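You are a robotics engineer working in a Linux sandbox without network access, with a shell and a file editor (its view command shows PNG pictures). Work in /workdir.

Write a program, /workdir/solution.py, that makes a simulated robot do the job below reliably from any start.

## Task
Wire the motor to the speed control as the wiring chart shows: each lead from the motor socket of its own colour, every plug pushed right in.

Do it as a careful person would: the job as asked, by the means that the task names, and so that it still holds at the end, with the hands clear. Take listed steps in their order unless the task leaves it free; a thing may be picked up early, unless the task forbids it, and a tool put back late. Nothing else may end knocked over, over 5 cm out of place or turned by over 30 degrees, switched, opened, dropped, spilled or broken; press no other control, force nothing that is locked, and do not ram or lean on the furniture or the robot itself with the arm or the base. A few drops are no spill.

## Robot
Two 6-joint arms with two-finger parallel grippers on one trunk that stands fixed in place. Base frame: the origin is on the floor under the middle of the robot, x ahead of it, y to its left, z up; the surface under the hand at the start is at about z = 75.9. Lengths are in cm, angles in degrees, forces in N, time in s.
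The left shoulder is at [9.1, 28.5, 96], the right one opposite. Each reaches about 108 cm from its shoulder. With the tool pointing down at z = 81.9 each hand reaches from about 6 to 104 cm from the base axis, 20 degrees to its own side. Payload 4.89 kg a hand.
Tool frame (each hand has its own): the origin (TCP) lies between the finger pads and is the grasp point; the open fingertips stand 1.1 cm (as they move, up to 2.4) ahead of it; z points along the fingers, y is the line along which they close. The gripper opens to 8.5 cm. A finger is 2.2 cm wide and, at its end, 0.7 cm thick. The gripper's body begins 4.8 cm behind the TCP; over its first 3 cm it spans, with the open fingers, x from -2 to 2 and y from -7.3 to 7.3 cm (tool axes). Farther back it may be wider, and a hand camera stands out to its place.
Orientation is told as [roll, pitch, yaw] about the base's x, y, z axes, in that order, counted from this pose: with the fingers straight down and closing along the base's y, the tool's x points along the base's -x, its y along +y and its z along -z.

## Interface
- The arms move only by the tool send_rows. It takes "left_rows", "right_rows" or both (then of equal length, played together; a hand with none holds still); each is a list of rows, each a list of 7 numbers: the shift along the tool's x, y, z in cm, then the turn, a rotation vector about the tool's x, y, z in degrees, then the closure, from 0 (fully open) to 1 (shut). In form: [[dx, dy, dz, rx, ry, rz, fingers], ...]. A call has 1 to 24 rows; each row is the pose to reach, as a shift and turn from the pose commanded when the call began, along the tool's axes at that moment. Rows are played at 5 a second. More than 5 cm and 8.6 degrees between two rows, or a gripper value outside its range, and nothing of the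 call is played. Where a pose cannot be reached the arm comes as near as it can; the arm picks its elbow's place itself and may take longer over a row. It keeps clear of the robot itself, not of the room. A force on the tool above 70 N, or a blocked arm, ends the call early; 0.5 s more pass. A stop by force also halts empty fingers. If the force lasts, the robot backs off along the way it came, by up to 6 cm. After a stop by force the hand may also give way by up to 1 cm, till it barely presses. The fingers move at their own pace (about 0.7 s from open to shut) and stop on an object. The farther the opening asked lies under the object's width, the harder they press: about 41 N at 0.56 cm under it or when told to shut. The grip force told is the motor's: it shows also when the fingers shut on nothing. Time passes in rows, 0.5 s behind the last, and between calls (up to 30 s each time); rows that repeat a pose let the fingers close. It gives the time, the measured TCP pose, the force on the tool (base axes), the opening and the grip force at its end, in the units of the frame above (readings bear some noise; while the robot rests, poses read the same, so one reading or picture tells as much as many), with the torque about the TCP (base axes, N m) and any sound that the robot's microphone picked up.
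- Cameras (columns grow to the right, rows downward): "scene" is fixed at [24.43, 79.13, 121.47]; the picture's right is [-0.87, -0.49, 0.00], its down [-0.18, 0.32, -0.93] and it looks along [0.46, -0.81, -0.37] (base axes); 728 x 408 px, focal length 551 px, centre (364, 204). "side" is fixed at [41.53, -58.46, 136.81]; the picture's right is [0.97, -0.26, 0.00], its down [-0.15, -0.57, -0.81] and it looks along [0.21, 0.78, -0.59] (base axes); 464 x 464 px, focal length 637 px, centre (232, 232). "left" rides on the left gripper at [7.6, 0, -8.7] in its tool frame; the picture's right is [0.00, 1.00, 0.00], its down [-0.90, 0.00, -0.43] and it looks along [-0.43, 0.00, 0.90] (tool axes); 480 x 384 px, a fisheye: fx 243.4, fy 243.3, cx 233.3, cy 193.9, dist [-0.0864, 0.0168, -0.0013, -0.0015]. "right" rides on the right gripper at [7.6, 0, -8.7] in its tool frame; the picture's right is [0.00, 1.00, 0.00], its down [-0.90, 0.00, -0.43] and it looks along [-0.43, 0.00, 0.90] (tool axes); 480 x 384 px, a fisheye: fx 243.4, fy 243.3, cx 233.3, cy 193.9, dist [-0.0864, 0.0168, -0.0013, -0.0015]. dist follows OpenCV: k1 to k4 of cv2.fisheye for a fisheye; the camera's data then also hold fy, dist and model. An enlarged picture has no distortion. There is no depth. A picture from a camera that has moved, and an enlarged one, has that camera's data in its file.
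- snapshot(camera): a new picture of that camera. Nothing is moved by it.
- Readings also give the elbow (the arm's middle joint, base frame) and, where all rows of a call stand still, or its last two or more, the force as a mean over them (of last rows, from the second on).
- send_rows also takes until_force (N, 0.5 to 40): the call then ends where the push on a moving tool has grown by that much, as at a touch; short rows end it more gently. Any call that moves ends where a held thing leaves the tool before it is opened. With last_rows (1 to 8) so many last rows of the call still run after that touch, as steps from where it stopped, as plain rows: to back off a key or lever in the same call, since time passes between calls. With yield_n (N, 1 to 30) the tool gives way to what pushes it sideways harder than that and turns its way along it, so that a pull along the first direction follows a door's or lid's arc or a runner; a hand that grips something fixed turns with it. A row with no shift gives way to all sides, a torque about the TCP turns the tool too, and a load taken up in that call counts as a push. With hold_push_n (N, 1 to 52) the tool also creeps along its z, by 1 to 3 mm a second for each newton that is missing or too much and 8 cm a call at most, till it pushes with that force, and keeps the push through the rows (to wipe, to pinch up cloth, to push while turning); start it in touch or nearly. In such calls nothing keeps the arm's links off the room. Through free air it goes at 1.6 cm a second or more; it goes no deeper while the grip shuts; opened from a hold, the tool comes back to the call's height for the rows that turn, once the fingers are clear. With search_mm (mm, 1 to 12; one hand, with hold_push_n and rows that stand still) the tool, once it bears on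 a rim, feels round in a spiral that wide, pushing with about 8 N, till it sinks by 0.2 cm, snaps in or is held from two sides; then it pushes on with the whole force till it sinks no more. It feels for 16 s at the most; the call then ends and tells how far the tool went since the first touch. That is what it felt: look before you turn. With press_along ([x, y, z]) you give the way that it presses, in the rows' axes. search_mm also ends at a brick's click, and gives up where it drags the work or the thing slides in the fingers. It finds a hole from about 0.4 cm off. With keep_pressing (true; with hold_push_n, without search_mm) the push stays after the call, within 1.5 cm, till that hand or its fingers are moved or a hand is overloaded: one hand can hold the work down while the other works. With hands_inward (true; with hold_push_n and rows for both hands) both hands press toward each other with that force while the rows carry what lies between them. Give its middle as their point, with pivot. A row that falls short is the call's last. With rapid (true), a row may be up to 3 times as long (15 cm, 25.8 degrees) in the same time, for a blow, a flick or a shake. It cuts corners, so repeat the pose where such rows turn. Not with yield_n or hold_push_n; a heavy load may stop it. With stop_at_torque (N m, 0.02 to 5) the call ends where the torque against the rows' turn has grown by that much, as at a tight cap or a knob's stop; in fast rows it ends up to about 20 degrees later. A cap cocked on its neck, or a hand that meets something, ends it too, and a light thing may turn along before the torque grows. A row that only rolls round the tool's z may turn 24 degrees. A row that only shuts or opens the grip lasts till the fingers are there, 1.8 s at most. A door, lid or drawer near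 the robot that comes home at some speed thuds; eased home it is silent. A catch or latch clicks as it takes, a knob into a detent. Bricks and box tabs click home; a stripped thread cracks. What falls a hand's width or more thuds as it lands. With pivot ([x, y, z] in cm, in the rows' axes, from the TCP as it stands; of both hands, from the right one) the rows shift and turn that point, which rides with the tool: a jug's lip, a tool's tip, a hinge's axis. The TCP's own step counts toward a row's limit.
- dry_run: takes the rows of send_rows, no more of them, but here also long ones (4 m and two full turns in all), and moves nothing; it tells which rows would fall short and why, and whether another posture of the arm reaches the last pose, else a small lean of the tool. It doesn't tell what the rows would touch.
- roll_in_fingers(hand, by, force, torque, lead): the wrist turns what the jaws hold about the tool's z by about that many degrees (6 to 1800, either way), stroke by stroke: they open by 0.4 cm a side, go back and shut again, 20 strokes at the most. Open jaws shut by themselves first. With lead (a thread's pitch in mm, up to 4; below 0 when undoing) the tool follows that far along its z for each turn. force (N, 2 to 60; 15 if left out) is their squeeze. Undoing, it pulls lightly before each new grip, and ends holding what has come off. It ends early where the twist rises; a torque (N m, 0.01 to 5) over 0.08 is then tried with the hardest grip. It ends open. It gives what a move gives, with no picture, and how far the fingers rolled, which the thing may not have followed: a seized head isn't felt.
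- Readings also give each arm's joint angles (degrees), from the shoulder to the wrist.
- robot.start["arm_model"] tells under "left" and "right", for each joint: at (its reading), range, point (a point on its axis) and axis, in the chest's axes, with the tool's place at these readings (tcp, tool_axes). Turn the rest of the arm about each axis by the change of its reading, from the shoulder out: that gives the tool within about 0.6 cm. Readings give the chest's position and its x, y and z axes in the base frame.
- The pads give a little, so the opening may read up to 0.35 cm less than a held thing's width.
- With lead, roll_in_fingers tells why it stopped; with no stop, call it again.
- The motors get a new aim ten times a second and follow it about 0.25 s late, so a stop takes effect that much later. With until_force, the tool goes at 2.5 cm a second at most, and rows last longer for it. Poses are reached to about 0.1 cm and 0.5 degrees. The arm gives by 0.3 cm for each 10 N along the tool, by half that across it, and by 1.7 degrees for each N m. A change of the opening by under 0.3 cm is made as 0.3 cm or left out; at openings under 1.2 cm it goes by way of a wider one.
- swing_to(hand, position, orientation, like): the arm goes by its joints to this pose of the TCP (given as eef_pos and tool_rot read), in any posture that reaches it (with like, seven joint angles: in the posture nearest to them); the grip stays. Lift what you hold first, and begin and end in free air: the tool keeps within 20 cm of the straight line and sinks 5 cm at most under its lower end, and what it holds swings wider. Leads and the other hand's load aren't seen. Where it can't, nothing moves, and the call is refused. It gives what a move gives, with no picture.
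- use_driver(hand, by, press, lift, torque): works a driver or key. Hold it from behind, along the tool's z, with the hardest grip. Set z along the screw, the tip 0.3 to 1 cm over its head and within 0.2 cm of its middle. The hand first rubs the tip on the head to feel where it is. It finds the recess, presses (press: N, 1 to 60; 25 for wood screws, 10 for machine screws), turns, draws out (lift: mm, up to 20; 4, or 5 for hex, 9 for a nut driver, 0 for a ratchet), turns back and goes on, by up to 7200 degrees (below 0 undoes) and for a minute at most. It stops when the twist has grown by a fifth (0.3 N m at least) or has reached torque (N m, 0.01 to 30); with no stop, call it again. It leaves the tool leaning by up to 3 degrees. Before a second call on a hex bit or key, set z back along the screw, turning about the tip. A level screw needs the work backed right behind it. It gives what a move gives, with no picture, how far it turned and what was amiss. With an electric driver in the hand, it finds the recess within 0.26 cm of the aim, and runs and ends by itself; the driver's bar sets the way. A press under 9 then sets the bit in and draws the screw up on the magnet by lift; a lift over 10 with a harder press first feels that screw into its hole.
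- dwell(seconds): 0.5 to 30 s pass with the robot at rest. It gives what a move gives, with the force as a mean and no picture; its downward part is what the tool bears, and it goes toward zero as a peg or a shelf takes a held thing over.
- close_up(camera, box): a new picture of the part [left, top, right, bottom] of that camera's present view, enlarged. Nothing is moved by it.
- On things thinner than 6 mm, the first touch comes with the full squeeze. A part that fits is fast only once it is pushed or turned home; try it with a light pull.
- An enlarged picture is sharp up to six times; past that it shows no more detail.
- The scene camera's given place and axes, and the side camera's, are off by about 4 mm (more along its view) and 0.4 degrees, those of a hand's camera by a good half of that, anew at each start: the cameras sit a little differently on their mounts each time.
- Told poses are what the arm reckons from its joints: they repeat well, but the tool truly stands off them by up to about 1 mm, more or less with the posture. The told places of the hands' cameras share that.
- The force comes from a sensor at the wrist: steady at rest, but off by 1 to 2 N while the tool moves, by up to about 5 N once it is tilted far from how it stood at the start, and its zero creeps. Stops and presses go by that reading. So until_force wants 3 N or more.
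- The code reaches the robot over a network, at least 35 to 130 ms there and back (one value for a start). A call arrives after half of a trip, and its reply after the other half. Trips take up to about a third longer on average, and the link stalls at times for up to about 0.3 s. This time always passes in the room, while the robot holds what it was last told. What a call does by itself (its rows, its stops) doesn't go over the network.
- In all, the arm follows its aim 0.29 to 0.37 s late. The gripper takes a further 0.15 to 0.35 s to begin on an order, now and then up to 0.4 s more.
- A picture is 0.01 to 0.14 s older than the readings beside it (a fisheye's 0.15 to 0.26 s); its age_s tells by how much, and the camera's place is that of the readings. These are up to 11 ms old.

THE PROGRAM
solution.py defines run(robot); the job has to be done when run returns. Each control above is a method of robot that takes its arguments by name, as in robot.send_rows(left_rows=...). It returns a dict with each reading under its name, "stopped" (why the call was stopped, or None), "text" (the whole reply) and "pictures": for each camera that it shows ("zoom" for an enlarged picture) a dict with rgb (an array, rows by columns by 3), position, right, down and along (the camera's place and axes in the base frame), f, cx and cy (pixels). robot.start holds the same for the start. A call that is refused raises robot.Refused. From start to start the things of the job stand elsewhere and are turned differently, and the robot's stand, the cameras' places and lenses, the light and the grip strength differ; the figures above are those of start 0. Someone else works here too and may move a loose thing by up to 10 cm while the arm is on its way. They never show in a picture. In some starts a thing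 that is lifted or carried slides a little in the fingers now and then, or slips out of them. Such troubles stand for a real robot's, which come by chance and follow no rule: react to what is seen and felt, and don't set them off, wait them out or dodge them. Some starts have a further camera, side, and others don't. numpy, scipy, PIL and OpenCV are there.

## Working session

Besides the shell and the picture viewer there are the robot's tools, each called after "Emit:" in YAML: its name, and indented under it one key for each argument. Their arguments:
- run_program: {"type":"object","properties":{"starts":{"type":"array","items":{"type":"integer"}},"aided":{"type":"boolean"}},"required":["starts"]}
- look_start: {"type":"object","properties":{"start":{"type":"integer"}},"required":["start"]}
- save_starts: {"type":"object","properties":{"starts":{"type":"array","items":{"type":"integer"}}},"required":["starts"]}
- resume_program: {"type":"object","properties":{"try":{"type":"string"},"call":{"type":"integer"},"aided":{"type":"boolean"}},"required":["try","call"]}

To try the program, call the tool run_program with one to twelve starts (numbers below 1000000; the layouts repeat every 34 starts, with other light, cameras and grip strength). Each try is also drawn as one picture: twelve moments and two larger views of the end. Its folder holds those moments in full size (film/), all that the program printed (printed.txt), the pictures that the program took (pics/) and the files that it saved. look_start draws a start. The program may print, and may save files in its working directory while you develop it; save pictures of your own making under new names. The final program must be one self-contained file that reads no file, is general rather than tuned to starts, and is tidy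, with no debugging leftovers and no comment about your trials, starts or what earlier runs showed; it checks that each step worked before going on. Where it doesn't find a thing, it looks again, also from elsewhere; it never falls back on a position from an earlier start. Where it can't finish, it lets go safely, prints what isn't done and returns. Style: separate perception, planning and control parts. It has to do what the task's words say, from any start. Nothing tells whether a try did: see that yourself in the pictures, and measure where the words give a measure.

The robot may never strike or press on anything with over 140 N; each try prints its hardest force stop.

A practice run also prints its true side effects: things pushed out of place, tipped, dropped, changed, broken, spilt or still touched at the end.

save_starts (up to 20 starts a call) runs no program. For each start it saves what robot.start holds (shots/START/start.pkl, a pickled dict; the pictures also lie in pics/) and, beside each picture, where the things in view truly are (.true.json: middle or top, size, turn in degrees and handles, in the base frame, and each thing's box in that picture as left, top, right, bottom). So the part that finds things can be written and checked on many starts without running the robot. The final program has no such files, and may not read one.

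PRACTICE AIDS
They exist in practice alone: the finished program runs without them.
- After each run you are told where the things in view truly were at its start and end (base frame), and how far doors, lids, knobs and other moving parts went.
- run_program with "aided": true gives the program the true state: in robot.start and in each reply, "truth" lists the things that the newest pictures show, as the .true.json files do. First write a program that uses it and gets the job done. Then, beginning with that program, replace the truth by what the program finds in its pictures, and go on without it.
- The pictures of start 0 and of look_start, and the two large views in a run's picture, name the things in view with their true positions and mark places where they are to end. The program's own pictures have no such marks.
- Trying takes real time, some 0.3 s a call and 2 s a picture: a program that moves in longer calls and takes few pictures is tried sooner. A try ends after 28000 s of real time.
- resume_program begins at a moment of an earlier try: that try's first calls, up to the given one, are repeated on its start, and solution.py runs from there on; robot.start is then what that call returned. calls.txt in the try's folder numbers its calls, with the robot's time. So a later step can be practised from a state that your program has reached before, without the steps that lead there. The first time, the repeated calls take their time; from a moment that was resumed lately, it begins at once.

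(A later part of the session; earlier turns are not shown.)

```bash
cd /workdir && cat src/30_boxes.py
```

```text
def find_motor_box(picture, control):
    """The motor's terminal box, which stands in line with the speed control, or None."""
    step = 0.2
    y, z = np.meshgrid(np.arange(-50, 50, step), np.arange(2.4, 5.7, step))
    face, inside = picture.sample(control.point(0, y, z))
    face = cv2.blur(face, (6, 6))
    strength = {colour: value * inside for colour, value in hues(face).items()}
    stride = round(SOCKET_PITCH / step)
    row = lambda image: np.stack([np.roll(image, -k * stride, 1) for k in range(-2, 3)])
    score = sum(row(value).max(0) for value in strength.values())
    score -= 0.5 * np.maximum(row(sum(strength.values())).sum(0) - 3, 0)
    score[:, np.abs(y[0]) < 2 * BOX_HALF_WIDTH] = 0
    discs = row(face)
    fits = np.zeros_like(score)
    for i, j in zip(*np.nonzero(score > 2.0)):
        fits[i, j] = score[i, j] * name_colours(discs[:, i, j])[1]
    fits = cv2.blur(fits, (5, 5))
    if fits.max() < 0.8:
        return None
    return control.moved(0, y.flat[fits.argmax()])


def socket_points(box):
    return box.point(0, SOCKET_PITCH * np.arange(-2, 3), SOCKET_HEIGHT)


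def edge_field(flat, step):
    """A flattened picture's edges as complex numbers that point to the bright side, up to 1 long."""
    grey = cv2.GaussianBlur(np.log(flat.mean(-1) + 20), (0, 0), 0.04 / step)
    dy, dx = np.gradient(grey, step)
    return (dx + 1j * dy) / (np.hypot(dx, dy) + 0.5)


def ring_response(edges, radius, width, step, order):
    """For each place, how well edges follow a circle round it; order 2 takes either side as bright."""
    half = int((radius + 2.5 * width) / step) + 1
    v, u = np.mgrid[-half:half + 1, -half:half + 1] * step
    ring = np.exp(-0.5 * ((np.hypot(u, v) - radius) / width) ** 2)
    ring = ring / ring.sum() * np.exp(1j * order * np.arctan2(v, u))
    edges = edges ** order
    return cv2.filter2D(edges.real, -1, ring.real) + cv2.filter2D(edges.imag, -1, ring.imag)


def peak(score):
    """The row and column of a score's maximum, to a fraction of a cell, and the maximum."""
    index = np.array(np.unravel_index(score.argmax(), score.shape))
    place = index.astype(float)
    for axis, unit in enumerate(np.eye(score.ndim, dtype=int)):
        if 0 < index[axis] < score.shape[axis] - 1:
            low, top, high = (score[tuple(index + k * unit)] for k in (-1, 0, 1))
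            place[axis] += 0.5 * (high - low) / max(2 * top - low - high, 1e-9)
    return place, float(score.max())


def find_sockets(picture, box, leeway):
    """Where the five sockets appear (pixels) and how clearly, given the box to within `leeway`."""
    step = 0.04
    y, z = np.meshgrid(np.arange(-275, 276) * step, SOCKET_HEIGHT + np.arange(-90, 91) * step)
    face, inside = picture.sample(box.point(0, y, z))
    edges = edge_field(face, step) * inside
    response = ring_response(edges, DISC_RADIUS, 0.07, step, 2) + ring_response(edges, HOLE_RADIUS, 0.03, step, 1)
    stride, far, near = round(SOCKET_PITCH / step), round(leeway / step), round(0.35 / step)
    tolerant = ndimage.maximum_filter(response, near)
    total = sum(np.roll(tolerant, k * stride, 1) for k in range(-2, 3))
    total = cv2.blur(total, (near, near))[90 - far:91 + far, 275 - far:276 + far]
    row, column = np.round(peak(total)[0]).astype(int) + [90 - far, 275 - far]
    pixels, clarity = [], []
    for k in range(-2, 3):
        top, left = row - near, column + k * stride - near
        (i, j), value = peak(response[top:top + 2 * near + 1, left:left + 2 * near + 1])
        pixels.append(picture.project(box.point(0, y[0, 0] + (left + j) * step, z[0, 0] + (top + i) * step)))
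        clarity.append(value)
    return np.array(pixels), np.array(clarity)


@dataclass
class Sighting:
    """The sockets of one box in one picture of a hand's camera."""
    box: str
    picture: Picture
    told: Frame
    pixels: np.ndarray
    clear: np.ndarray


def remounted(camera, error):
    """The camera's frame, corrected by a shift and a small turn in its own axes."""
    return camera.holding(Frame(error[:3], Rotation.from_rotvec(error[3:], degrees=True).as_matrix()))


def fit_survey(sightings, guesses):
    """The boxes' frames and the camera's mounting error that explain the sightings, and the misfit."""
    names = sorted({s.box for s in sightings})

    def unpack(values):
        boxes = {name: Frame.level([x, y, BENCH_Z + values[6]], yaw)
                 for name, (x, y, yaw) in zip(names, values[7:].reshape(-1, 3))}
        return boxes, values[:6]

    def misses(values):
        boxes, error = unpack(values)
        return np.concatenate([
            ((s.picture.pixels(remounted(s.told, error).inner(socket_points(boxes[s.box]))) - s.pixels)
             / s.picture.focal)[s.clear].ravel() for s in sightings])

    spread = np.array([0.25, 0.25, 0.3, 0.25, 0.25, 0.25, 0.08])
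    start = np.concatenate([np.zeros(7)] + [[*guesses[n].origin[:2], guesses[n].yaw] for n in names])
    values = least_squares(lambda v: np.concatenate([misses(v) / 0.001, v[:7] / spread]), start,
                           loss="soft_l1", f_scale=2.0).x
    return *unpack(values), float(np.sqrt(np.mean(misses(values) ** 2)))


def socket_colours(picture, box):
    """The colours of a box's five sockets from right to left, and how sure that is."""
    angle, radius = np.meshgrid(np.linspace(0, 2 * np.pi, 24), [0.55, 0.7, 0.85])
    return name_colours([np.median(picture.sample(box.point(
        0, k * SOCKET_PITCH + radius * np.cos(angle), SOCKET_HEIGHT + radius * np.sin(angle)))[0], axis=(0, 1))
        for k in range(-2, 3)])


def lettering(picture, points):
    """A printed word, cut to its outline and scaled to a standard size."""
    grey = cv2.GaussianBlur(picture.sample(points)[0].mean(-1), (0, 0), 1.0)
    ink = np.maximum(1 - grey / np.percentile(grey, 85, axis=1, keepdims=True), 0)
    labels, _ = ndimage.label(ink > 0.45 * ink.max())
    middle = labels[labels.shape[0] * 2 // 5:labels.shape[0] * 3 // 5]
    rows, columns = np.nonzero(np.isin(labels, middle[middle > 0]) if middle.any() else labels >= 0)
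    word = cv2.resize(ink[rows.min():rows.max() + 1, columns.min():columns.max() + 1], (48, 14),
                      interpolation=cv2.INTER_AREA)
    word = cv2.GaussianBlur(word, (0, 0), 1.0)
    word -= word.mean()
    return word.ravel() / max(np.linalg.norm(word), 1e-6)


def read_chart(picture, control):
    """The lead colour for each of the speed control's sockets from right to left, and how sure.

    Each colour patch has a terminal's name printed under it, which is matched with
    the names printed over the sockets.
    """
    colours, sureness = name_colours(chart_patches(picture, control))
    across, up = np.meshgrid(np.arange(1.6, -1.6, -0.04), np.arange(0.62, -0.62, -0.04))
    on_chart = [lettering(picture, control.point(NAME_SETBACK + up, k * SOCKET_PITCH + across, BOX_HEIGHT))
                for k in range(-2, 3)]
    on_face = [lettering(picture, control.point(0, k * SOCKET_PITCH + across, NAME_HEIGHT + up))
               for k in range(-2, 3)]
    likeness = np.array(on_face) @ np.array(on_chart).T
    sockets, patches = linear_sum_assignment(-likeness)
    return [colours[p] for p in patches], min(sureness, float(likeness[sockets, patches].min()))
```

```bash
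cd /workdir && cat src/40_plugs.py src/50_reach.py
```

```text
# Rectangles round a plug as (weight, range along it, range to either side of it).
BODY_SHAPE = ((0.7, (-1.45, 1.45), (0.25, 0.62)), (0.1, (-1.45, 1.45), (-1, 0.25)), (0.3, (-3.2, -1.6), (-1, 0.2)),
              (-0.5, (-1.5, 1.5), (0.8, 1.3)), (-0.3, (1.7, 2.8), (0.2, 0.7)), (-0.2, (3.1, 4.2), (-1, 0.3)),
              (-0.2, (-2.8, -1.7), (0.5, 0.9)))
PIN_SHAPE = ((1.0, (1.9, 2.8), (-1, 0.2)), (-0.5, (1.9, 2.8), (0.4, 0.8)), (-0.5, (3.3, 4.2), (-1, 0.25)))


@dataclass
class Plug:
    """A plug's frame lies in the middle of its body, with x along the pin."""
    colour: str
    frame: Frame
    score: float


def match(image, shape, step, yaw=0.0):
    """For each place: the weighted sum of the image's means over a shape's rectangles."""
    half = int(np.abs([(*along, across[1]) for _, along, across in shape]).max() / step) + 3
    x, y = np.mgrid[-half:half + 1, -half:half + 1] * step
    cos, sin = np.cos(np.radians(yaw)), np.sin(np.radians(yaw))
    along, across = cos * x + sin * y, np.abs(cos * y - sin * x)
    kernel = np.zeros(x.shape, np.float32)
    for weight, (back, front), (near, far) in shape:
        part = (ramp(np.minimum(along - back, front - along), -step, step)
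                * ramp(np.minimum(across - near, far - across), -step, step))
        kernel += weight * part / part.sum()
    return cv2.filter2D(image, -1, kernel)


def local_mean(image, weight, radius):
    size = (2 * radius + 1,) * 2
    weight = weight.astype(np.float32)
    return cv2.blur(image * weight, size) / (cv2.blur(weight, size) + 1e-4)


def opened(image, width, step):
    """The image without the bright parts that are narrower than `width`."""
    size = 2 * round(width / step / 2) + 1
    return cv2.morphologyEx(image.astype(np.float32), cv2.MORPH_OPEN,
                            cv2.getStructuringElement(cv2.MORPH_ELLIPSE, (size, size)))


def lead_maps(flat, seen, step):
    """For each lead colour, how much each cell of a flattened view of the bench looks like it."""
    bench = np.percentile(flat[seen], 70, axis=0) if seen.any() else np.full(3, 200.0)
    relative = cv2.GaussianBlur((flat / np.maximum(bench, 1.0)).astype(np.float32), (0, 0), 0.05 / step)
    maps = hues(np.minimum(relative, 1.3))
    coloured = np.minimum(sum(maps.values()), 1)
    dark = 1 - ramp(relative.max(-1), 0.44, 0.58)
    maps["black"] = (dark - opened(dark, 3.0, step)) * (1 - ramp(np.ptp(relative, axis=-1), 0.08, 0.13))
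    # White is brighter and bluer than the bench is in full light, and stands out of its own shadow.
    pale = seen & (relative.min(-1) > 0.7) & (ndimage.maximum_filter(coloured, 2 * round(0.15 / step) + 1) < 0.2)
    shade = np.log(relative + 0.01) @ np.float32([-1, 0, 2])
    bare = pale
    for _ in range(3):
        lift = shade - local_mean(shade, bare, round(3.0 / step))
        bare = pale & (lift > -0.025) & (lift < 0.09)
    lift += 0.1 * ramp(flat[..., 2], 235, 250)
    maps["white"] = pale * ramp(lift, 0.02, 0.09) * ramp(shade - opened(shade, 1.9, step), 0.03, 0.09)
    return {colour: (value * seen).astype(np.float32) for colour, value in maps.items()}


def pin_map(flat, step):
    """How much each cell looks like bare metal: a grey line that is darker than what lies beside it."""
    grey = cv2.GaussianBlur(np.log(flat.mean(-1) + 10), (0, 0), 0.07 / step)
    return ramp(-opened(-grey, 0.7, step) - grey, 0.05, 0.2) * (1 - np.minimum(sum(hues(flat).values()), 1))


class BenchView:
    """Pictures flattened onto a level frame's x and y, at the height of the plugs' middles."""

    def __init__(self, pictures, frame, xs, ys, step, solids=(), height=BODY_HALF_WIDTH):
        self.frame, self.step = Frame.level([*frame.origin[:2], BENCH_Z + height], frame.yaw), step
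        self.corner = np.array([xs[0], ys[0]])
        points = self.frame.point(*np.meshgrid(np.arange(*xs, step), np.arange(*ys, step), indexing="ij"))
        self.flat, self.maps = np.zeros(points.shape, np.float32), {}
        offset = np.full(points.shape[:2], np.inf)
        for picture in pictures:
            flat, seen = picture.sample(points)
            hidden = np.zeros(picture.rgb.shape[:2], np.uint8)
            for solid in solids:
                outline = np.clip(picture.project(solid.corners), -1e4, 1e4)
                cv2.fillConvexPoly(hidden, cv2.convexHull(np.round(outline).astype(np.int32)), 1)
            seen &= picture.sample(points, hidden)[0] == 0
            off_centre = np.abs(picture.project(points) / picture.rgb.shape[1::-1] - 0.5).max(-1)
            better = seen & (off_centre < offset)
            offset[better], self.flat[better] = off_centre[better], flat[better]
            for name, value in {**lead_maps(flat, seen, step), "pin": pin_map(flat, step)}.items():
                self.maps[name] = np.where(better, value, self.maps.get(name, 0)).astype(np.float32)
        self.seen = np.isfinite(offset)

    def plugs(self, colours, least=0.5):
        """The plugs of these colours that show, the clearest first."""
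        yaws, found = np.arange(0, 360, 10), []
        pins = np.clip([match(self.maps["pin"], PIN_SHAPE, self.step, yaw) for yaw in yaws], 0, 0.5)
        for colour in colours:
            bulk = 0.5 * (self.maps[colour] + opened(self.maps[colour], 0.7, self.step))
            scores = np.array([match(bulk, BODY_SHAPE, self.step, yaw) for yaw in yaws]) * (0.75 + 0.7 * pins)
            best = scores.max(0) * self.seen
            while best.max() > least:
                i, j = np.unravel_index(best.argmax(), best.shape)
                k = scores[:, i, j].argmax()
                yaw = yaws[k] + 10 * (peak(np.roll(scores[:, i, j], 1 - k)[:3])[0][0] - 1)
                origin = self.frame.point(*(self.corner + self.step * np.array([i, j])))
                found.append(Plug(colour, Frame.level(origin, self.frame.yaw + yaw), float(best[i, j])))
                tail = np.round([j, i] - 2.0 * turn("z", yaw)[1::-1, 0] / self.step).astype(int)
                cv2.line(best, (int(j), int(i)), tail.tolist(), 0, round(4.4 / self.step))
        return sorted(found, key=lambda plug: -plug.score)

    def strength(self, colours, points):
        """How much of these colours shows at a 2D array of points; 0 outside the view."""
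        at = ((self.frame.inner(points)[..., :2] - self.corner) / self.step).astype(np.float32)
        image = np.minimum(sum(self.maps[colour] for colour in colours), 1)
        return cv2.remap(image, at[..., 1], at[..., 0], cv2.INTER_LINEAR)


def find_hole(picture, socket):
    """Where a socket's hole appears on the face, as a point, and how clearly."""
    step = 0.025
    y, z = np.meshgrid(np.arange(-80, 81) * step, np.arange(-80, 81) * step)
    edges = edge_field(picture.sample(socket.point(0, y, z))[0], step)
    response = ring_response(edges, DISC_RADIUS, 0.07, step, 2) + ring_response(edges, HOLE_RADIUS, 0.03, step, 1)
    (i, j), clarity = peak(response[56:105, 56:105])
    return socket.point(0, (j - 24) * step, (i - 24) * step), clarity


# The edges of a held plug that its own camera sees: the pin's tip, the top of the body's front and the
# bottom of its rear. Each has the middle and the radius of its rounding, and shapes for crosswise and
# lengthwise edges.
HELD_EDGES = (
    ((2.80, 0.0, 0.12), [(1, (-0.01, 0.01), (-1, 0.06))],
     [(0.8, (-0.55, -0.2), (0.14, 0.17)), (-0.8, (0.1, 0.45), (0.14, 0.17))]),
    ((1.32, 0.47, 0.18), [(1, (-0.01, 0.01), (-1, 0.5))],
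     [(0.4, (0.1, 0.45), (0.14, 0.17)), (-0.4, (-0.45, -0.1), (0.14, 0.17))]),
    ((-1.28, -0.44, -0.18), [(1, (-0.01, 0.01), (0.42, 0.5))],
     [(0.3, (0.15, 0.35), (0.58, 0.64)), (-0.3, (-0.35, -0.1), (0.58, 0.64))]))


def fit_held(picture, hand, grip):
    """How a plug that was taken as `grip` now sits in the hand, and how clearly its least clear edge shows."""
    step, level, first = 0.02, grip.origin[2], -4.5
    x, y = np.meshgrid(np.arange(first, 5.5, step), np.arange(-45, 46) * step, indexing="ij")
    flat = cv2.GaussianBlur(np.log(picture.sample(hand.point(x, y, level))[0] + 30), (0, 0), 1.0)
    crosswise, lengthwise = (g / (g + 1.5) for g in np.linalg.norm(np.gradient(flat, step, axis=(0, 1)), axis=-1))
    scores = [(match(crosswise, ends, step) + match(lengthwise, sides, step))[:, 33:58] for _, ends, sides in HELD_EDGES]
    camera = hand.inner(picture.frame.origin)

    def rows(along, height, pitch):
        """Where the edges show if the plug's axis passes the TCP at this height and tips down by `pitch`."""
        cos, sin = np.cos(np.radians(pitch)), np.sin(np.radians(pitch))
        for (forward, up, radius), _, _ in HELD_EDGES:
            ahead = (along + forward) * cos + up * sin - camera[0]
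            below = camera[2] - height + (along + forward) * sin - up * cos
            slope = np.tan(np.arctan2(ahead, below) + radius / np.hypot(ahead, below))
            yield (camera[0] + slope * (camera[2] - level) - first) / step

    usual, spread = np.array([grip.origin[0], level, 0.0]), np.array([0.3, 0.08, 4.0])
    trials = np.meshgrid(*(u + np.linspace(-r, r, n) for u, r, n in zip(usual, (1.2, 0.6, 25), (61, 21, 41))))
    trial_rows = [np.clip(np.round(r).astype(int), 5, len(x) - 6).ravel() for r in rows(*trials)]
    oddness = sum(((t.ravel() - u) / s) ** 2 for t, u, s in zip(trials, usual, spread))
    total = sum(ndimage.maximum_filter1d(s, 3, axis=0)[r] for s, r in zip(scores, trial_rows))
    trial, column = np.unravel_index((total - 0.03 * np.sqrt(oddness)[:, None]).argmax(), total.shape)
    peaks = [peak(s[r[trial] - 4:r[trial] + 5, max(column - 2, 0):column + 3]) for s, r in zip(scores, trial_rows)]
    seen = np.array([r[trial] - 4 + place[0] for r, (place, _) in zip(trial_rows, peaks)])
    along, height, pitch = least_squares(
        lambda v: np.concatenate([(np.array(list(rows(*v))) - seen) / 0.7, (v - usual) / spread]), usual, loss="soft_l1").x
    sideways = (peaks[0][0][1] + max(column - 2, 0) - 12) * step
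    DEBUG[:] = [seen * step + first, np.array(list(rows(*usual))) * step + first, [c for _, c in peaks]]
    return (Frame(np.array([0, sideways, height]), turn("y", pitch)).moved(along), min(clarity for _, clarity in peaks))


DEBUG = []


# ======================================================================================
# Planning
# ======================================================================================
# A hand's frame lies at the TCP with x forward (away from the camera), y left and z up
# when the fingers point down, so it is level with a plug that it holds.

TOOL_IN_HAND = np.diag([-1.0, 1.0, -1.0])
CAMERA_BEHIND, CAMERA_ABOVE = 7.6, 8.7
FINGER_REACH, FINGER_HALF_WIDTH, FULL_OPENING = 2.4, 1.1, 8.53


class Reach:
    """Which hand poses an arm can take with its elbow up."""

    def __init__(self, model, chest):
        points, axes = np.array(model["point"]), np.array(model["axis"])
        self.shoulder = chest.outer(points[0])
        self.span = sum(np.linalg.norm(np.cross(points[i + 1] - points[i], axes[1]))
                        for i in (2, 3))
        self.wrist_link = (points[6] - points[5]) @ axes[5]
        wrist = points[5] + self.wrist_link * axes[5]
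        self.wrist_link = abs(self.wrist_link)
        self.hand_link = np.linalg.norm(wrist - model["tcp"])
        self.offset = (wrist - points[0]) @ axes[1]

    def _arm_plane(self, hand):
        wrist = hand.point(0, 0, self.hand_link) - self.shoulder
        radius = max(np.hypot(*wrist[:2]), abs(self.offset) + 1e-3)
        return wrist, turn("z", heading(wrist) - np.degrees(np.arcsin(self.offset / radius)))

    def margin(self, hand):
        """By how much the pose stays clear of the stretched and of the folded arm."""
        wrist, plane = self._arm_plane(hand)
        link = np.cross(plane[:, 1], hand.axes[:, 2])
        joint = (wrist - self.wrist_link * link / np.linalg.norm(link)) @ plane
        distance = np.hypot(joint[0], joint[2])
        return min(self.span - 1.5 - distance, distance - 17.0, joint[0] - 2.0)

    def twist(self, hand):
        """The angle of the last joint, which has about half a turn each way."""
        return wrap(hand.yaw - heading(self._arm_plane(hand)[1][:, 0]))

    def round_shoulder(self, point, start, goal):
        """A point of the line from start to goal, pushed outward where that line cuts close by the shoulder."""
        radius, *ends = (np.linalg.norm((p - self.shoulder)[:2]) for p in (point, start, goal))
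        outward = (point - self.shoulder) * [1, 1, 0] / radius
        return point + outward * max(min(*ends, 33.0) - radius, 0.0)

    def allows(self, hand, spare=0.0):
        return self.margin(hand) > spare and abs(self.twist(hand)) < 170


def camera_at(point, yaw, lean=0.0):
    """The hand pose that puts its camera at a point, with the fingers leaning forward by `lean`."""
    return Frame(np.array(point), turn("z", yaw) @ turn("y", -lean)).moved(CAMERA_BEHIND, 0, -CAMERA_ABOVE)


def survey_poses(box):
    """Three views of a box's face from different sides; together they show the camera's offset."""
    return [camera_at(box.point(-15, 0, 23), box.yaw, 24),
            camera_at(box.point(-14.5, 6, 24), box.yaw - 35), camera_at(box.point(-14.5, -6, 24), box.yaw + 35)]


def overview_pose(reach, bench, y, lean=0.0):
    """A pose for looking down on the leads from as near to `y` along the boxes as the arm gets."""
    for shift, back in sorted(itertools.product(range(-30, 31, 3), (-19, -14, -24)),
                              key=lambda option: abs(option[0]) + 0.5 * abs(option[1] + 19)):
        pose = camera_at(bench.point(back, y + shift, 36), bench.yaw, lean)
        if reach.allows(pose, 1.0):
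            return pose
    return None


def close_view_pose(reach, frame, height, solids):
    """A pose with the camera as straight over a frame, and as well in line with it, as the arm gets."""
    options = itertools.product((0, 45, -45, 90, -90, 135, -135, 180), (0, 4, -4, 8, -8), (0, 4, -4, 8, -8))
    for yaw, x, y in sorted(options, key=lambda option: abs(option[0]) + 40 * np.hypot(*option[1:])):
        pose = camera_at([*frame.point(x, y)[:2], BENCH_Z + height], frame.yaw + yaw)
        if reach.allows(pose, 0.5) and clearance(pose, 2.4, solids) > 1.0:
            return pose
    return None
```

```bash
cd /workdir && cat src/60_plan.py src/70_arm.py
```

```text
# The gripper's outline as (height over the fingertips, half its width, how far it stands out beyond a pad).
GRIPPER_OUTLINE = np.array([(0, 1.1, 0.65), (0.6, 1.1, 0.7), (0.9, 1.1, 1.25), (3.6, 1.1, 1.3), (3.9, 1.55, 2.0),
                            (4.3, 1.55, 2.7), (5.2, 1.55, 3.3), (7.0, 1.55, 4.1), (7.3, 2.0, 4.3), (9.3, 2.0, 5.4),
                            (10.0, 3.8, 5.4), (27.0, 4.5, 4.0)])
OVER_CORDS = 0.47


@dataclass
class Socket:
    """Its frame lies in the mouth of the hole, with x into the box."""
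    box: str
    colour: str
    frame: Frame
    filled: bool = False
    failures: int = 0

    @property
    def seat(self):
        """Where a plug is when it is pushed right in."""
        return self.frame.moved(-BODY_HALF_LENGTH)


@dataclass
class Grasp:
    hand: Frame
    opening: float
    cost: float


def fixtures(boxes):
    """The boxes, and beside them the motor with its shaft and the test booth."""
    control, motor = boxes["control"], boxes["motor"]
    return [*(Block(box, (0, BOX_DEPTH), (-BOX_HALF_WIDTH, BOX_HALF_WIDTH), (0, BOX_HEIGHT)) for box in boxes.values()),
            Block(motor, (0.6, 10), (-20.6, -11.4), (0, 9.5)), Block(motor, (-1.8, 1), (-16.7, -15.4), (4.4, 5.6)),
            Block(control, (8.5, 40), (11, 70), (0, 50))]


def plug_solid(frame):
    """A plug's body with its sleeve."""
    return Block(frame, (-BODY_HALF_LENGTH - SLEEVE_LENGTH, BODY_HALF_LENGTH),
                 *[(-BODY_HALF_WIDTH, BODY_HALF_WIDTH)] * 2)


def gripper_points(opening):
    """Points all over the outside of the gripper and its camera, in the hand's frame."""
    height = np.concatenate([np.arange(0, 10, 0.35), np.arange(10, 27, 1.5)])[:, None, None]
    width, out = (np.interp(height, GRIPPER_OUTLINE[:, 0], GRIPPER_OUTLINE[:, k]) for k in (1, 2))
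    across = np.array([-1, -0.5, -1e-3, 1e-3, 0.5, 1])
    points = np.stack(np.broadcast_arrays(np.linspace(-1, 1, 5)[:, None] * width,
                                          across * out + np.sign(across) * opening / 2, height - FINGER_REACH), -1)
    camera = list(itertools.product((-10.5, -7.5, -4.5), (-2.5, 0, 2.5), (CAMERA_ABOVE - 1.5,)))
    return np.vstack([points.reshape(-1, 3), camera])


def clearance(hand, opening, solids):
    points = hand.outer(gripper_points(opening))
    return min((solid.distance(points) for solid in solids), default=np.inf)


def holding_pose(plug, grip):
    """The hand pose that puts a plug in this place, if it is held as `grip` in the hand's frame."""
    return plug.holding(grip.inverse())


def usual_grip(offset=-0.25, depth=BODY_HALF_WIDTH - OVER_CORDS):
    """A plug in the hand's frame, with the pads `offset` before its middle and `depth` under it."""
    return Frame.level([-offset, 0, depth - FINGER_REACH], 0)


def plan_grasp(plug, reach, solids, view=None):
    """The best way to take a lying plug by its sides, or None if there is no room for the fingers."""
    options = []
    for about, roll, offset, opening in itertools.product((0, 180), (0, 7, -7, 14, -14, 20, -20),
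                                                          (-0.25, 0.2, -0.7), (2.4, 1.9)):
        depth = min(BODY_HALF_WIDTH - OVER_CORDS, 0.55 - (opening / 2 + 0.62) * np.sin(np.radians(abs(roll))))
        hand = holding_pose(Frame(plug.frame.origin, plug.frame.axes @ turn("ZX", [about, roll])),
                            usual_grip(offset, depth))
        cost = about / 20 + (roll / 10) ** 2 + abs(offset + 0.25) + (2.4 - opening)
        if view is not None:
            cost += cords_in_the_way(plug, hand, opening, view)
        options.append(Grasp(hand, opening, cost))
    return next((grasp for grasp in sorted(options, key=lambda grasp: grasp.cost)
                 if reach.allows(grasp.hand) and clearance(grasp.hand, grasp.opening, solids) > 0.15), None)


def cords_in_the_way(plug, hand, opening, view):
    """A cost for other leads' cords that lie over the plug between the pads, or under the fingertips."""
    others = [colour for colour in COLOURS if colour != plug.colour]
    along = np.linspace(-1.3, 1.3, 14)[:, None]
    over = view.strength(others, hand.point(along, np.linspace(-0.5, 0.5, 6), -FINGER_REACH))
    beside = np.linspace(0.9, opening / 2 + 0.7, 6)
    under = view.strength(others, hand.point(along, np.concatenate([beside, -beside]), -FINGER_REACH))
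    return 10 * float(over.mean()) + float(under.mean())


def pair_up(plugs, sockets):
    """Gives each loose plug an empty socket of its colour, so that the two ends of a lead do not cross."""
    pairs = []
    for colour in COLOURS:
        empty = [s for s in sockets if s.colour == colour and not s.filled]
        loose = [p for p in plugs if p.colour == colour][:len(empty)]
        if loose:
            apart = [[np.sum((p.frame.origin - s.frame.origin) ** 2) for s in empty] for p in loose]
            pairs += [(loose[i], empty[j]) for i, j in zip(*linear_sum_assignment(apart))]
    return pairs


def hindrance(socket, plug, sockets):
    """How much a filled socket and the cord that arches out of it get in the way of taking a plug."""
    partner = next(s for s in sockets if s.colour == socket.colour and s is not socket)
    sideways = socket.frame.inner(partner.frame.origin)[1]
    share = np.linspace(0, 1, 15)
    arch = socket.frame.point(-4 - 10 * np.sin(share * np.pi / 2), sideways / 2 * share ** 2.5)
    nearness = np.exp(-(np.linalg.norm((arch - plug.frame.origin)[:, :2], axis=1) / 2.8) ** 2) * (1 - 0.6 * share)
    room = clearance(holding_pose(plug.frame, usual_grip()), 2.4, [plug_solid(socket.seat)])
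    return 3 * float(nearness.max()) + 10 * float(1 - ramp(room, 0.0, 1.5))


def next_pair(pairs, sockets):
    """The plug and socket to begin with, so that what is plugged in hinders the rest least."""
    count = len(pairs)
    cost = np.array([[hindrance(socket, plug, sockets) for plug, _ in pairs] for _, socket in pairs])
    for i, j in itertools.product(range(count), repeat=2):
        # Other things being equal, the leads next to the boxes come first, and those that fail wait.
        nearer = pairs[i][1].frame.inner(pairs[j][0].frame.origin)[0] > pairs[i][1].frame.inner(pairs[i][0].frame.origin)[0]
        cost[i, j] += 0.1 * nearer + 2.0 * max(pairs[i][1].failures - pairs[j][1].failures - 2, 0)
    best = {(): (0.0, None)}
    for size in range(1, count + 1):
        for group in itertools.combinations(range(count), size):
            rests = [(first, tuple(k for k in group if k != first)) for first in group]
            best[group] = min((cost[first, list(rest)].sum() + best[rest][0], first) for first, rest in rests)
    return pairs[best[tuple(range(count))][1]]


def free_spot(plug, bench, view, solids, is_usable):
    """A clear place near a plug to lay it down, with its pin not toward the robot, or None."""
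    yaw = bench.yaw + np.clip(wrap(plug.frame.yaw - bench.yaw), -90, 90)
    others = [colour for colour in COLOURS if colour != plug.colour]
    body = np.meshgrid(np.linspace(-2.4, 2.8, 18), np.linspace(-1.3, 1.3, 10))
    options = []
    for x, y in itertools.product(np.arange(-16, -6.5, 0.75), np.arange(-24, 25, 1.5)):
        spot = Frame.level(bench.point(x, bench.inner(plug.frame.origin)[1] + y, BODY_HALF_WIDTH), yaw)
        options.append((30 * view.strength(others, spot.point(*body)).mean()
                        + 0.06 * np.linalg.norm(spot.origin - plug.frame.origin), spot))
    return next((spot for _, spot in sorted(options, key=lambda option: option[0]) if is_usable(spot)
                 and clearance(holding_pose(spot, usual_grip()), 2.4, solids) > 0.8), None)


# ======================================================================================
# Control
# ======================================================================================

SAFE_Z, CARRY_Z = BENCH_Z + 13.0, BENCH_Z + 9.8
MAX_TRIES = 16


class Arm:
    """One arm with its gripper and camera."""

    def __init__(self, robot, side):
        self.robot, self.side, self.reading = robot, side, robot.start
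        chest = Frame(np.array(robot.start["chest position"]), np.array(robot.start["chest axes"]).T)
        self.reach = Reach(robot.start["arm_model"][side], chest)
        self.lens = Picture(robot.start["pictures"][side])
        self.mount = self.pose.relative(self.lens.frame)
        self.mount_error = np.zeros(6)
        self.closure = 1 - min(self.opening / FULL_OPENING, 1.0)
        self.sightings = []

    @property
    def pose(self):
        return Frame(np.array(self.reading[self.side + "_eef_pos"]),
                     turn("xyz", self.reading[self.side + "_tool_rot"]))

    @property
    def force(self):
        return np.array(self.reading[self.side + "_wrist_force"])

    @property
    def opening(self):
        return self.reading[self.side + "_grip_width"]

    def heard(self, sound):
        return any(line.startswith("heard") and sound in line for line in self.reading["text"].splitlines())

    def _steps(self, start, goal, step):
        """Poses from start to goal; the wrist turns the way that its range allows."""
        yaw = wrap(goal.yaw - start.yaw)
        twist = self.reach.twist(goal) - self.reach.twist(start)
        yaw += 360 * round((twist - yaw) / 360)
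        lean = turn("z", -start.yaw) @ start.axes
        change = Rotation.from_matrix(lean.T @ turn("z", -goal.yaw) @ goal.axes).as_rotvec()
        angle = abs(yaw) + np.degrees(np.linalg.norm(change))
        count = int(max(np.linalg.norm(goal.origin - start.origin) / step, angle / 7.5)) + 1
        return [Frame(self.reach.round_shoulder(start.origin + t * (goal.origin - start.origin), start.origin, goal.origin),
                      turn("z", start.yaw + t * yaw) @ lean @ Rotation.from_rotvec(t * change).as_matrix())
                for t in np.arange(1, count + 1) / count]

    def _path(self, goals, step):
        path = [self.pose]
        for goal in goals:
            path += self._steps(path[-1], goal, step)
        return path

    def _rows(self, start, poses):
        local = [start.relative(pose) for pose in poses]
        return {self.side + "_rows": [
            [*(TOOL_IN_HAND @ p.origin).tolist(),
             *(TOOL_IN_HAND @ Rotation.from_matrix(p.axes).as_rotvec(degrees=True)).tolist(),
             float(self.closure)] for p in local]}

    def move(self, *goals, step=3.5, settle=0, **options):
        """Goes through the poses, `step` cm a row; tells whether nothing stopped it."""
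        path = self._path(goals, step)
        path += [path[-1]] * settle
        for first in range(0, len(path) - 1, 22):
            self.reading = self.robot.send_rows(**self._rows(path[first], path[first + 1:first + 23]), **options)
            if self.reading["stopped"]:
                return False
        return True

    def go(self, *goals, **options):
        """Like move, through free air; tells whether the hand got there."""
        return self.move(*goals, **options) and self.is_at(goals[-1])

    def travel(self, goal, **options):
        """Goes to a pose by a way that keeps the fingers over everything on the bench."""
        ways = [pose.shifted(UP * (SAFE_Z - pose.origin[2])) for pose in (self.pose, goal) if pose.origin[2] < SAFE_Z - 0.5]
        return self.go(*ways, goal, **options)

    def park(self):
        rest = Frame.level([38, np.copysign(38, self.reach.shoulder[1]), BENCH_Z + 30], 0)
        if not self.is_at(rest):
            self.travel(rest)

    def is_at(self, goal):
        miss = self.pose.relative(goal)
        return np.linalg.norm(miss.origin) < 0.5 and Rotation.from_matrix(miss.axes).magnitude() < 0.04

    def open_to(self, opening):
        """Sets the opening that the fingers take with the next move."""
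        self.closure = 1 - opening / FULL_OPENING

    def grip(self, opening):
        self.open_to(opening)
        self.move(self.pose, settle=2)

    @property
    def holds_plug(self):
        return abs(self.opening - 2 * BODY_HALF_WIDTH) < 0.2

    def look(self, points):
        """An enlarged picture that shows these points, with the camera's corrected place."""
        local = self.pose.holding(self.mount).inner(np.reshape(points, (-1, 3)))
        slopes = np.clip(local[:, :2] / np.maximum(local[:, 2:], 1.0), -1.3, 1.3)
        low, high = slopes.min(0), slopes.max(0)
        corners = self.lens.pixels(np.array([[x, y, 1.0] for x in (low[0], high[0]) for y in (low[1], high[1])]))
        size = self.lens.rgb.shape[1::-1]
        top_left = np.clip(corners.min(0), 0, np.subtract(size, 40))
        bottom_right = np.clip(corners.max(0), top_left + 40, size)
        box = [int(round(v)) for v in (*top_left, *bottom_right)]
        picture = Picture(self.robot.close_up(camera=self.side, box=box)["pictures"]["zoom"])
        picture.told = picture.frame
        picture.frame = remounted(picture.told, self.mount_error)
        return picture
```

```bash
cd /workdir && cat src/80_job.py
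```

```text
class Job:
    """Finds the boxes, reads the chart and plugs the leads in one end at a time."""

    def __init__(self, robot):
        self.robot = robot
        self.arms = [Arm(robot, side) for side in ("left", "right")]
        self.active, self.workers = None, []
        self.boxes, self.sockets = {}, []
        self.view, self.loose = None, []

    def use(self, arm):
        """Clears the bench for one arm."""
        for other in self.arms:
            if other is not arm:
                other.park()
        self.active = arm
        return arm

    @property
    def bench(self):
        return self.boxes["control"]

    @property
    def solids(self):
        return fixtures(self.boxes) + [plug_solid(s.seat) for s in self.sockets if s.filled]

    # ---------------------------------------------------------------- boxes and chart

    def chart_guesses(self):
        """Where the speed control may be: by the first pictures, then by looking round."""
        def ranked(pictures):
            found = [f for data in pictures.values() for f in find_charts(Picture(data))]
            return [frame for _, frame in sorted(found, key=lambda f: -f[0])[:3]]

        yield from ranked(self.robot.start["pictures"])
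        self.use(None)
        for camera in set(self.robot.start["pictures"]) - {arm.side for arm in self.arms}:
            yield from ranked(self.robot.snapshot(camera=camera)["pictures"])
        for arm, yaw in itertools.product(self.arms, (0, -45, 45)):
            self.use(None)
            arm.go(Frame(arm.pose.origin, turn("z", yaw) @ turn("y", -30)), settle=2)
            yield from ranked(self.robot.snapshot(camera=arm.side)["pictures"])

    def find_boxes(self):
        for guess in self.chart_guesses():
            arm = max(self.arms, key=lambda a: a.reach.margin(camera_at(guess.point(-19, -8, 36), guess.yaw)))
            pose = overview_pose(arm.reach, guess, -8, lean=20)
            if pose is None:
                continue
            self.use(arm).open_to(FULL_OPENING)
            arm.travel(pose, settle=2)
            picture = arm.look(Block(guess, (0, BOX_DEPTH), (-35, 14), (0, BOX_HEIGHT)).corners)
            for _, control in find_charts(picture)[:1]:
                motor = find_motor_box(picture, control)
                if motor is not None and self.read_boxes({"control": control, "motor": motor}):
                    return True
        return False

    def read_boxes(self, guesses):
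        """Measures both boxes and reads which colour goes into each of their sockets."""
        def ease(arm, name):
            return min(arm.reach.margin(pose) for pose in survey_poses(guesses[name]))

        self.boxes, self.sockets, self.workers = dict(guesses), [], []
        for arm in self.arms:
            arm.sightings = []
        for name, read in (("control", read_chart), ("motor", socket_colours)):
            picture = self.survey(max(self.arms, key=lambda arm: ease(arm, name)), name)
            if picture is None:
                return False
            colours, sureness = read(picture, self.boxes[name])
            log(name, self.boxes[name].origin, self.boxes[name].yaw, colours, sureness)
            if sureness < 0.3:
                return False
            self.sockets += [Socket(name, colour, Frame(point, self.boxes[name].axes))
                             for colour, point in zip(colours, socket_points(self.boxes[name]))]
        for arm in self.arms:
            name = max(guesses, key=lambda name: ease(arm, name))
            if arm not in self.workers and ease(arm, name) > 0:
                self.survey(arm, name)
        return True

    def survey(self, arm, name):
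        """Measures a box and how the arm's camera sits; gives a picture of the box, or None."""
        box, sightings = self.boxes[name], []
        self.use(arm).open_to(FULL_OPENING)
        for pose in survey_poses(box):
            if arm.reach.allows(pose) and arm.travel(pose, settle=2):
                picture = arm.look(Block(box, (0, 6), (-10.5, 10.5), (2, BOX_HEIGHT)).corners)
                pixels, clarity = find_sockets(picture, box, 1.5)
                sightings.append(Sighting(name, picture, picture.told, pixels, clarity > 0.9))
                log('survey', arm.side, name, clarity)
        if len(sightings) < 2 or not np.any([s.clear for s in sightings], axis=0).all():
            return None
        boxes, error, misfit = fit_survey(arm.sightings + sightings, self.boxes)
        log('fit', arm.side, error, misfit * 1000)
        if misfit > 0.003:
            return None
        if not any(s.box == name for s in self.sockets):
            self.boxes[name] = boxes[name]
        arm.sightings += sightings
        arm.mount_error = error
        if arm not in self.workers:
            self.workers.append(arm)
        picture = sightings[0].picture
        picture.frame = remounted(picture.told, error)
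        return picture

    # ---------------------------------------------------------------- loose plugs

    def find_plugs(self):
        """Looks for the loose plugs, from more sides while some are missing."""
        wanted = [s.colour for s in self.sockets if not s.filled]
        middle = self.bench.inner(self.boxes["motor"].origin)[1] / 2
        self.loose, self.view = [], None
        for y, strips in ((middle, (-27, 0, 27)), (middle - 20, (-18, 4)), (middle + 20, (-4, 22))):
            arm = self.active if self.view is None else max(
                self.workers, key=lambda a: a.reach.margin(camera_at(self.bench.point(-19, y, 36), self.bench.yaw)))
            pose = overview_pose(arm.reach, self.bench, y)
            if pose is None:
                continue
            self.use(arm).open_to(FULL_OPENING)
            arm.travel(pose, settle=2)
            pictures = [arm.look(Block(self.bench, (-20, 1), (y + s - 15, y + s + 15), (0,)).corners) for s in strips]
            view = BenchView(pictures, self.bench, (-24, 4), (middle - 47, middle + 47), 0.15, self.solids)
            self.view = self.view or view
            found = sorted(self.loose + view.plugs(set(wanted)), key=lambda plug: -plug.score)
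            self.loose = [plug for i, plug in enumerate(found) if not any(
                plug.colour == other.colour and np.linalg.norm(plug.frame.origin - other.frame.origin) < 2.5
                for other in found[:i])]
            log('plugs', self, self.loose)
            clear = [plug.colour for plug in self.loose if plug.score > 0.65]
            if all(clear.count(colour) >= wanted.count(colour) for colour in wanted):
                break

    def look_closely(self, arm, plug):
        """The plug as seen from straight above, or None if it is not there, and that view."""
        pose = close_view_pose(arm.reach, plug.frame, 24, self.solids)
        if pose is None:
            return None, None
        arm.open_to(2.4)
        arm.travel(pose, settle=2)
        picture = arm.look(Block(plug.frame, (-6.5, 6.5), (-6.5, 6.5), (0,)).corners)
        view = BenchView([picture], plug.frame, (-7, 7), (-7, 7), 0.08, self.solids)
        found = view.plugs(COLOURS, least=0.4)
        again = [p for p in found if p.colour == plug.colour and np.linalg.norm(p.frame.origin - plug.frame.origin) < 2.5]
        log('close', self, found)
        if not again:
            return None, view
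        self.loose = [p for p in found if p.score > 0.6 and p is not again[0]]
        return again[0], view

    def pick_up(self, arm, plug, grasp):
        """Closes the fingers on a lying plug; gives its frame in the hand, or None."""
        arm.open_to(grasp.opening)
        above = grasp.hand.moved(0, 0, 7.3)
        arm.travel(above)
        arm.move(grasp.hand, step=0.5, until_force=7)
        log('down', arm.pose.relative(grasp.hand).origin, arm.reading['stopped'] is not None)
        if np.linalg.norm(arm.pose.origin - grasp.hand.origin) < 0.35:
            arm.grip(0)
            log('grip', arm.opening, arm.reading[arm.side + '_grasp_force'])
            if arm.holds_plug:
                seen = arm.pose.relative(plug.frame)
                return Frame.level(seen.origin * [1, 0, 1], 180 * round(seen.yaw / 180))
            arm.grip(grasp.opening)
        arm.go(above)
        return None

    def carry(self, arm, goal):
        """Takes the held plug to a hand pose, low over the boxes; tells whether it came along."""
        start = arm.pose
        rise = max(CARRY_Z - start.origin[2], 0)
        ways = [start.moved(-0.2 * rise, 0, rise), goal.shifted(UP * max(CARRY_Z - goal.origin[2], 0)), goal]
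        arrived = arm.move(*ways, step=0.5, until_force=12, settle=2)
        log('carry', arrived, arm.opening, arm.reading['stopped'])
        return arrived and arm.holds_plug

    def lay_down(self, arm, plug, grip, socket):
        """Lays the held plug on a clear spot, from which it can be taken to its socket."""
        takers = [a for a in self.workers if self.reaches(a, socket)]

        def is_usable(spot):
            return (arm.reach.allows(holding_pose(spot, grip), 0.5)
                    and any(a.reach.allows(holding_pose(spot, usual_grip()), 2.0) for a in takers))

        spot = free_spot(plug, self.bench, self.view, self.solids, is_usable)
        if spot is not None:
            level = Frame.level(grip.origin, grip.yaw)
            self.carry(arm, holding_pose(spot.shifted(1.5 * UP), level))
        self.let_go(arm)

    def let_go(self, arm):
        """Lowers whatever the fingers hold to the bench, opens them and lifts the hand."""
        if arm.opening > 0.3:
            arm.move(arm.pose.shifted(UP * (BENCH_Z + FINGER_REACH + 0.4 - arm.pose.origin[2])), step=0.5, until_force=4)
        arm.grip(2.4)
        arm.go(arm.pose.moved(0, 0, 7))

    # ---------------------------------------------------------------- plugging in

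    @staticmethod
    def reaches(arm, socket):
        return all(arm.reach.allows(holding_pose(socket.seat.moved(0, 0, z), usual_grip()), 0.3) for z in (0, 4))

    def choose_arm(self, plug, socket):
        def fitness(arm):
            takes = plan_grasp(plug, arm.reach, []) is not None
            room = min(arm.reach.margin(holding_pose(frame, usual_grip())) for frame in (plug.frame, socket.seat))
            return takes, self.reaches(arm, socket), min(room, 3.0), arm is self.active
        return max(self.workers, key=fitness)

    def connect(self, plug, socket):
        """One try at getting a plug into its socket; it may only bring the plug to a better place."""
        arm = self.use(self.choose_arm(plug, socket))
        plug, view = self.look_closely(arm, plug)
        if plug is None:
            return
        grasp = plan_grasp(plug, arm.reach, self.solids + [plug_solid(p.frame) for p in self.loose], view)
        log('grasp', grasp and (grasp.opening, grasp.cost, grasp.hand.relative(plug.frame).origin))
        if grasp is None:
            return self.drag_clear(arm, plug)
        grip = self.pick_up(arm, plug, grasp)
        if grip is None:
            return
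        if abs(grip.yaw) < 90 and self.reaches(arm, socket) and self.insert(arm, socket, grip):
            socket.filled = True
        elif arm.holds_plug:
            self.lay_down(arm, plug, grip, socket)
        else:
            self.let_go(arm)

    def drag_clear(self, arm, plug):
        """Slides a plug away from the boxes with the tips of the shut fingers."""
        x, y, _ = self.bench.inner(plug.frame.origin)
        on_top = Frame.level(self.bench.point(min(x, -1.85), y, 2 * BODY_HALF_WIDTH + FINGER_REACH), self.bench.yaw)
        arm.open_to(0)
        arm.travel(on_top.moved(0, 0, 1.0))
        arm.move(on_top.moved(0, 0, -0.5), step=0.15, until_force=3)
        log('touch', arm.pose.relative(on_top).origin)
        arm.move(arm.pose.moved(-6.5 - x), step=0.3, hold_push_n=6)
        log('dragged', arm.pose.relative(on_top).origin, arm.force, arm.reading['stopped'])
        arm.go(arm.pose.moved(0, 0, 7))

    def insert(self, arm, socket, grip):
        """Pushes the held plug home and lets go of it; if that fails the plug is still held, or lost."""
        def pose(depth, y=0.0, z=0.0):
            return holding_pose(socket.seat.moved(depth - PIN_LENGTH, y, z), grip)

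        if not self.carry(arm, pose(-9.0, 0, 3.6)):
            return False
        self.look_in_hand(arm, grip)
        if not arm.move(pose(-1.2, 0, 3.6), pose(-1.2), step=0.5, until_force=12, settle=2):
            return False
        hole, clarity = find_hole(self.look_at_hole(arm, socket), socket.frame)
        y, z = socket.frame.inner(hole)[1:]
        log('hole', y, z, clarity)
        for dy, dz in ((0, 0), (0, 0.15), (0, -0.15), (0.15, 0), (-0.15, 0)):
            arm.move(pose(-0.5, y + dy, dz), pose(0.65, y + dy, dz), step=0.15, until_force=9)
            tip = socket.frame.inner(arm.pose.holding(grip).point(BODY_HALF_LENGTH + PIN_LENGTH))
            log('probe', dy, dz, tip, arm.reading['stopped'] is not None)
            if tip[0] > 0.3:
                arm.move(arm.pose.shifted(2.2 * socket.frame.axes[:, 0]), step=0.2, until_force=22)
                tip = socket.frame.inner(arm.pose.holding(grip).point(BODY_HALF_LENGTH + PIN_LENGTH))
                log('push', tip, arm.heard('snap'))
                if arm.heard("snap"):
                    arm.grip(2.2)
                    arm.go(arm.pose.shifted(6 * UP))
                    return True
            arm.move(pose(-0.6, y + dy, dz), step=0.5)
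        arm.move(pose(-2.0))
        return False

    def look_in_hand(self, arm, grip):
        return arm.look(Block(arm.pose.holding(grip), (-2.6, 3.4), (-1.2, 1.2), (-0.7, 0.7)).corners)

    def look_at_hole(self, arm, socket):
        return arm.look(Block(socket.frame, (0,), (-2, 2), (-3.5, 1.6)).corners)

    # ---------------------------------------------------------------- the whole job

    def wire(self):
        for _ in range(MAX_TRIES):
            if all(s.filled for s in self.sockets):
                break
            self.find_plugs()
            pairs = pair_up(self.loose, self.sockets)
            if not pairs:
                break
            plug, socket = next_pair(pairs, self.sockets)
            log('NEXT', self, [plug], socket.box, socket.failures)
            self.connect(plug, socket)
            socket.failures += not socket.filled


def run(robot):
    job = Job(robot)
    if job.find_boxes():
        job.wire()
    else:
        print("Not done: the speed control's chart and the motor's sockets could not be read.")
    job.use(None)
    for socket in job.sockets:
        if not socket.filled:
            print(f"Not done: the {socket.colour} lead is not plugged into the {socket.box} box.")
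```

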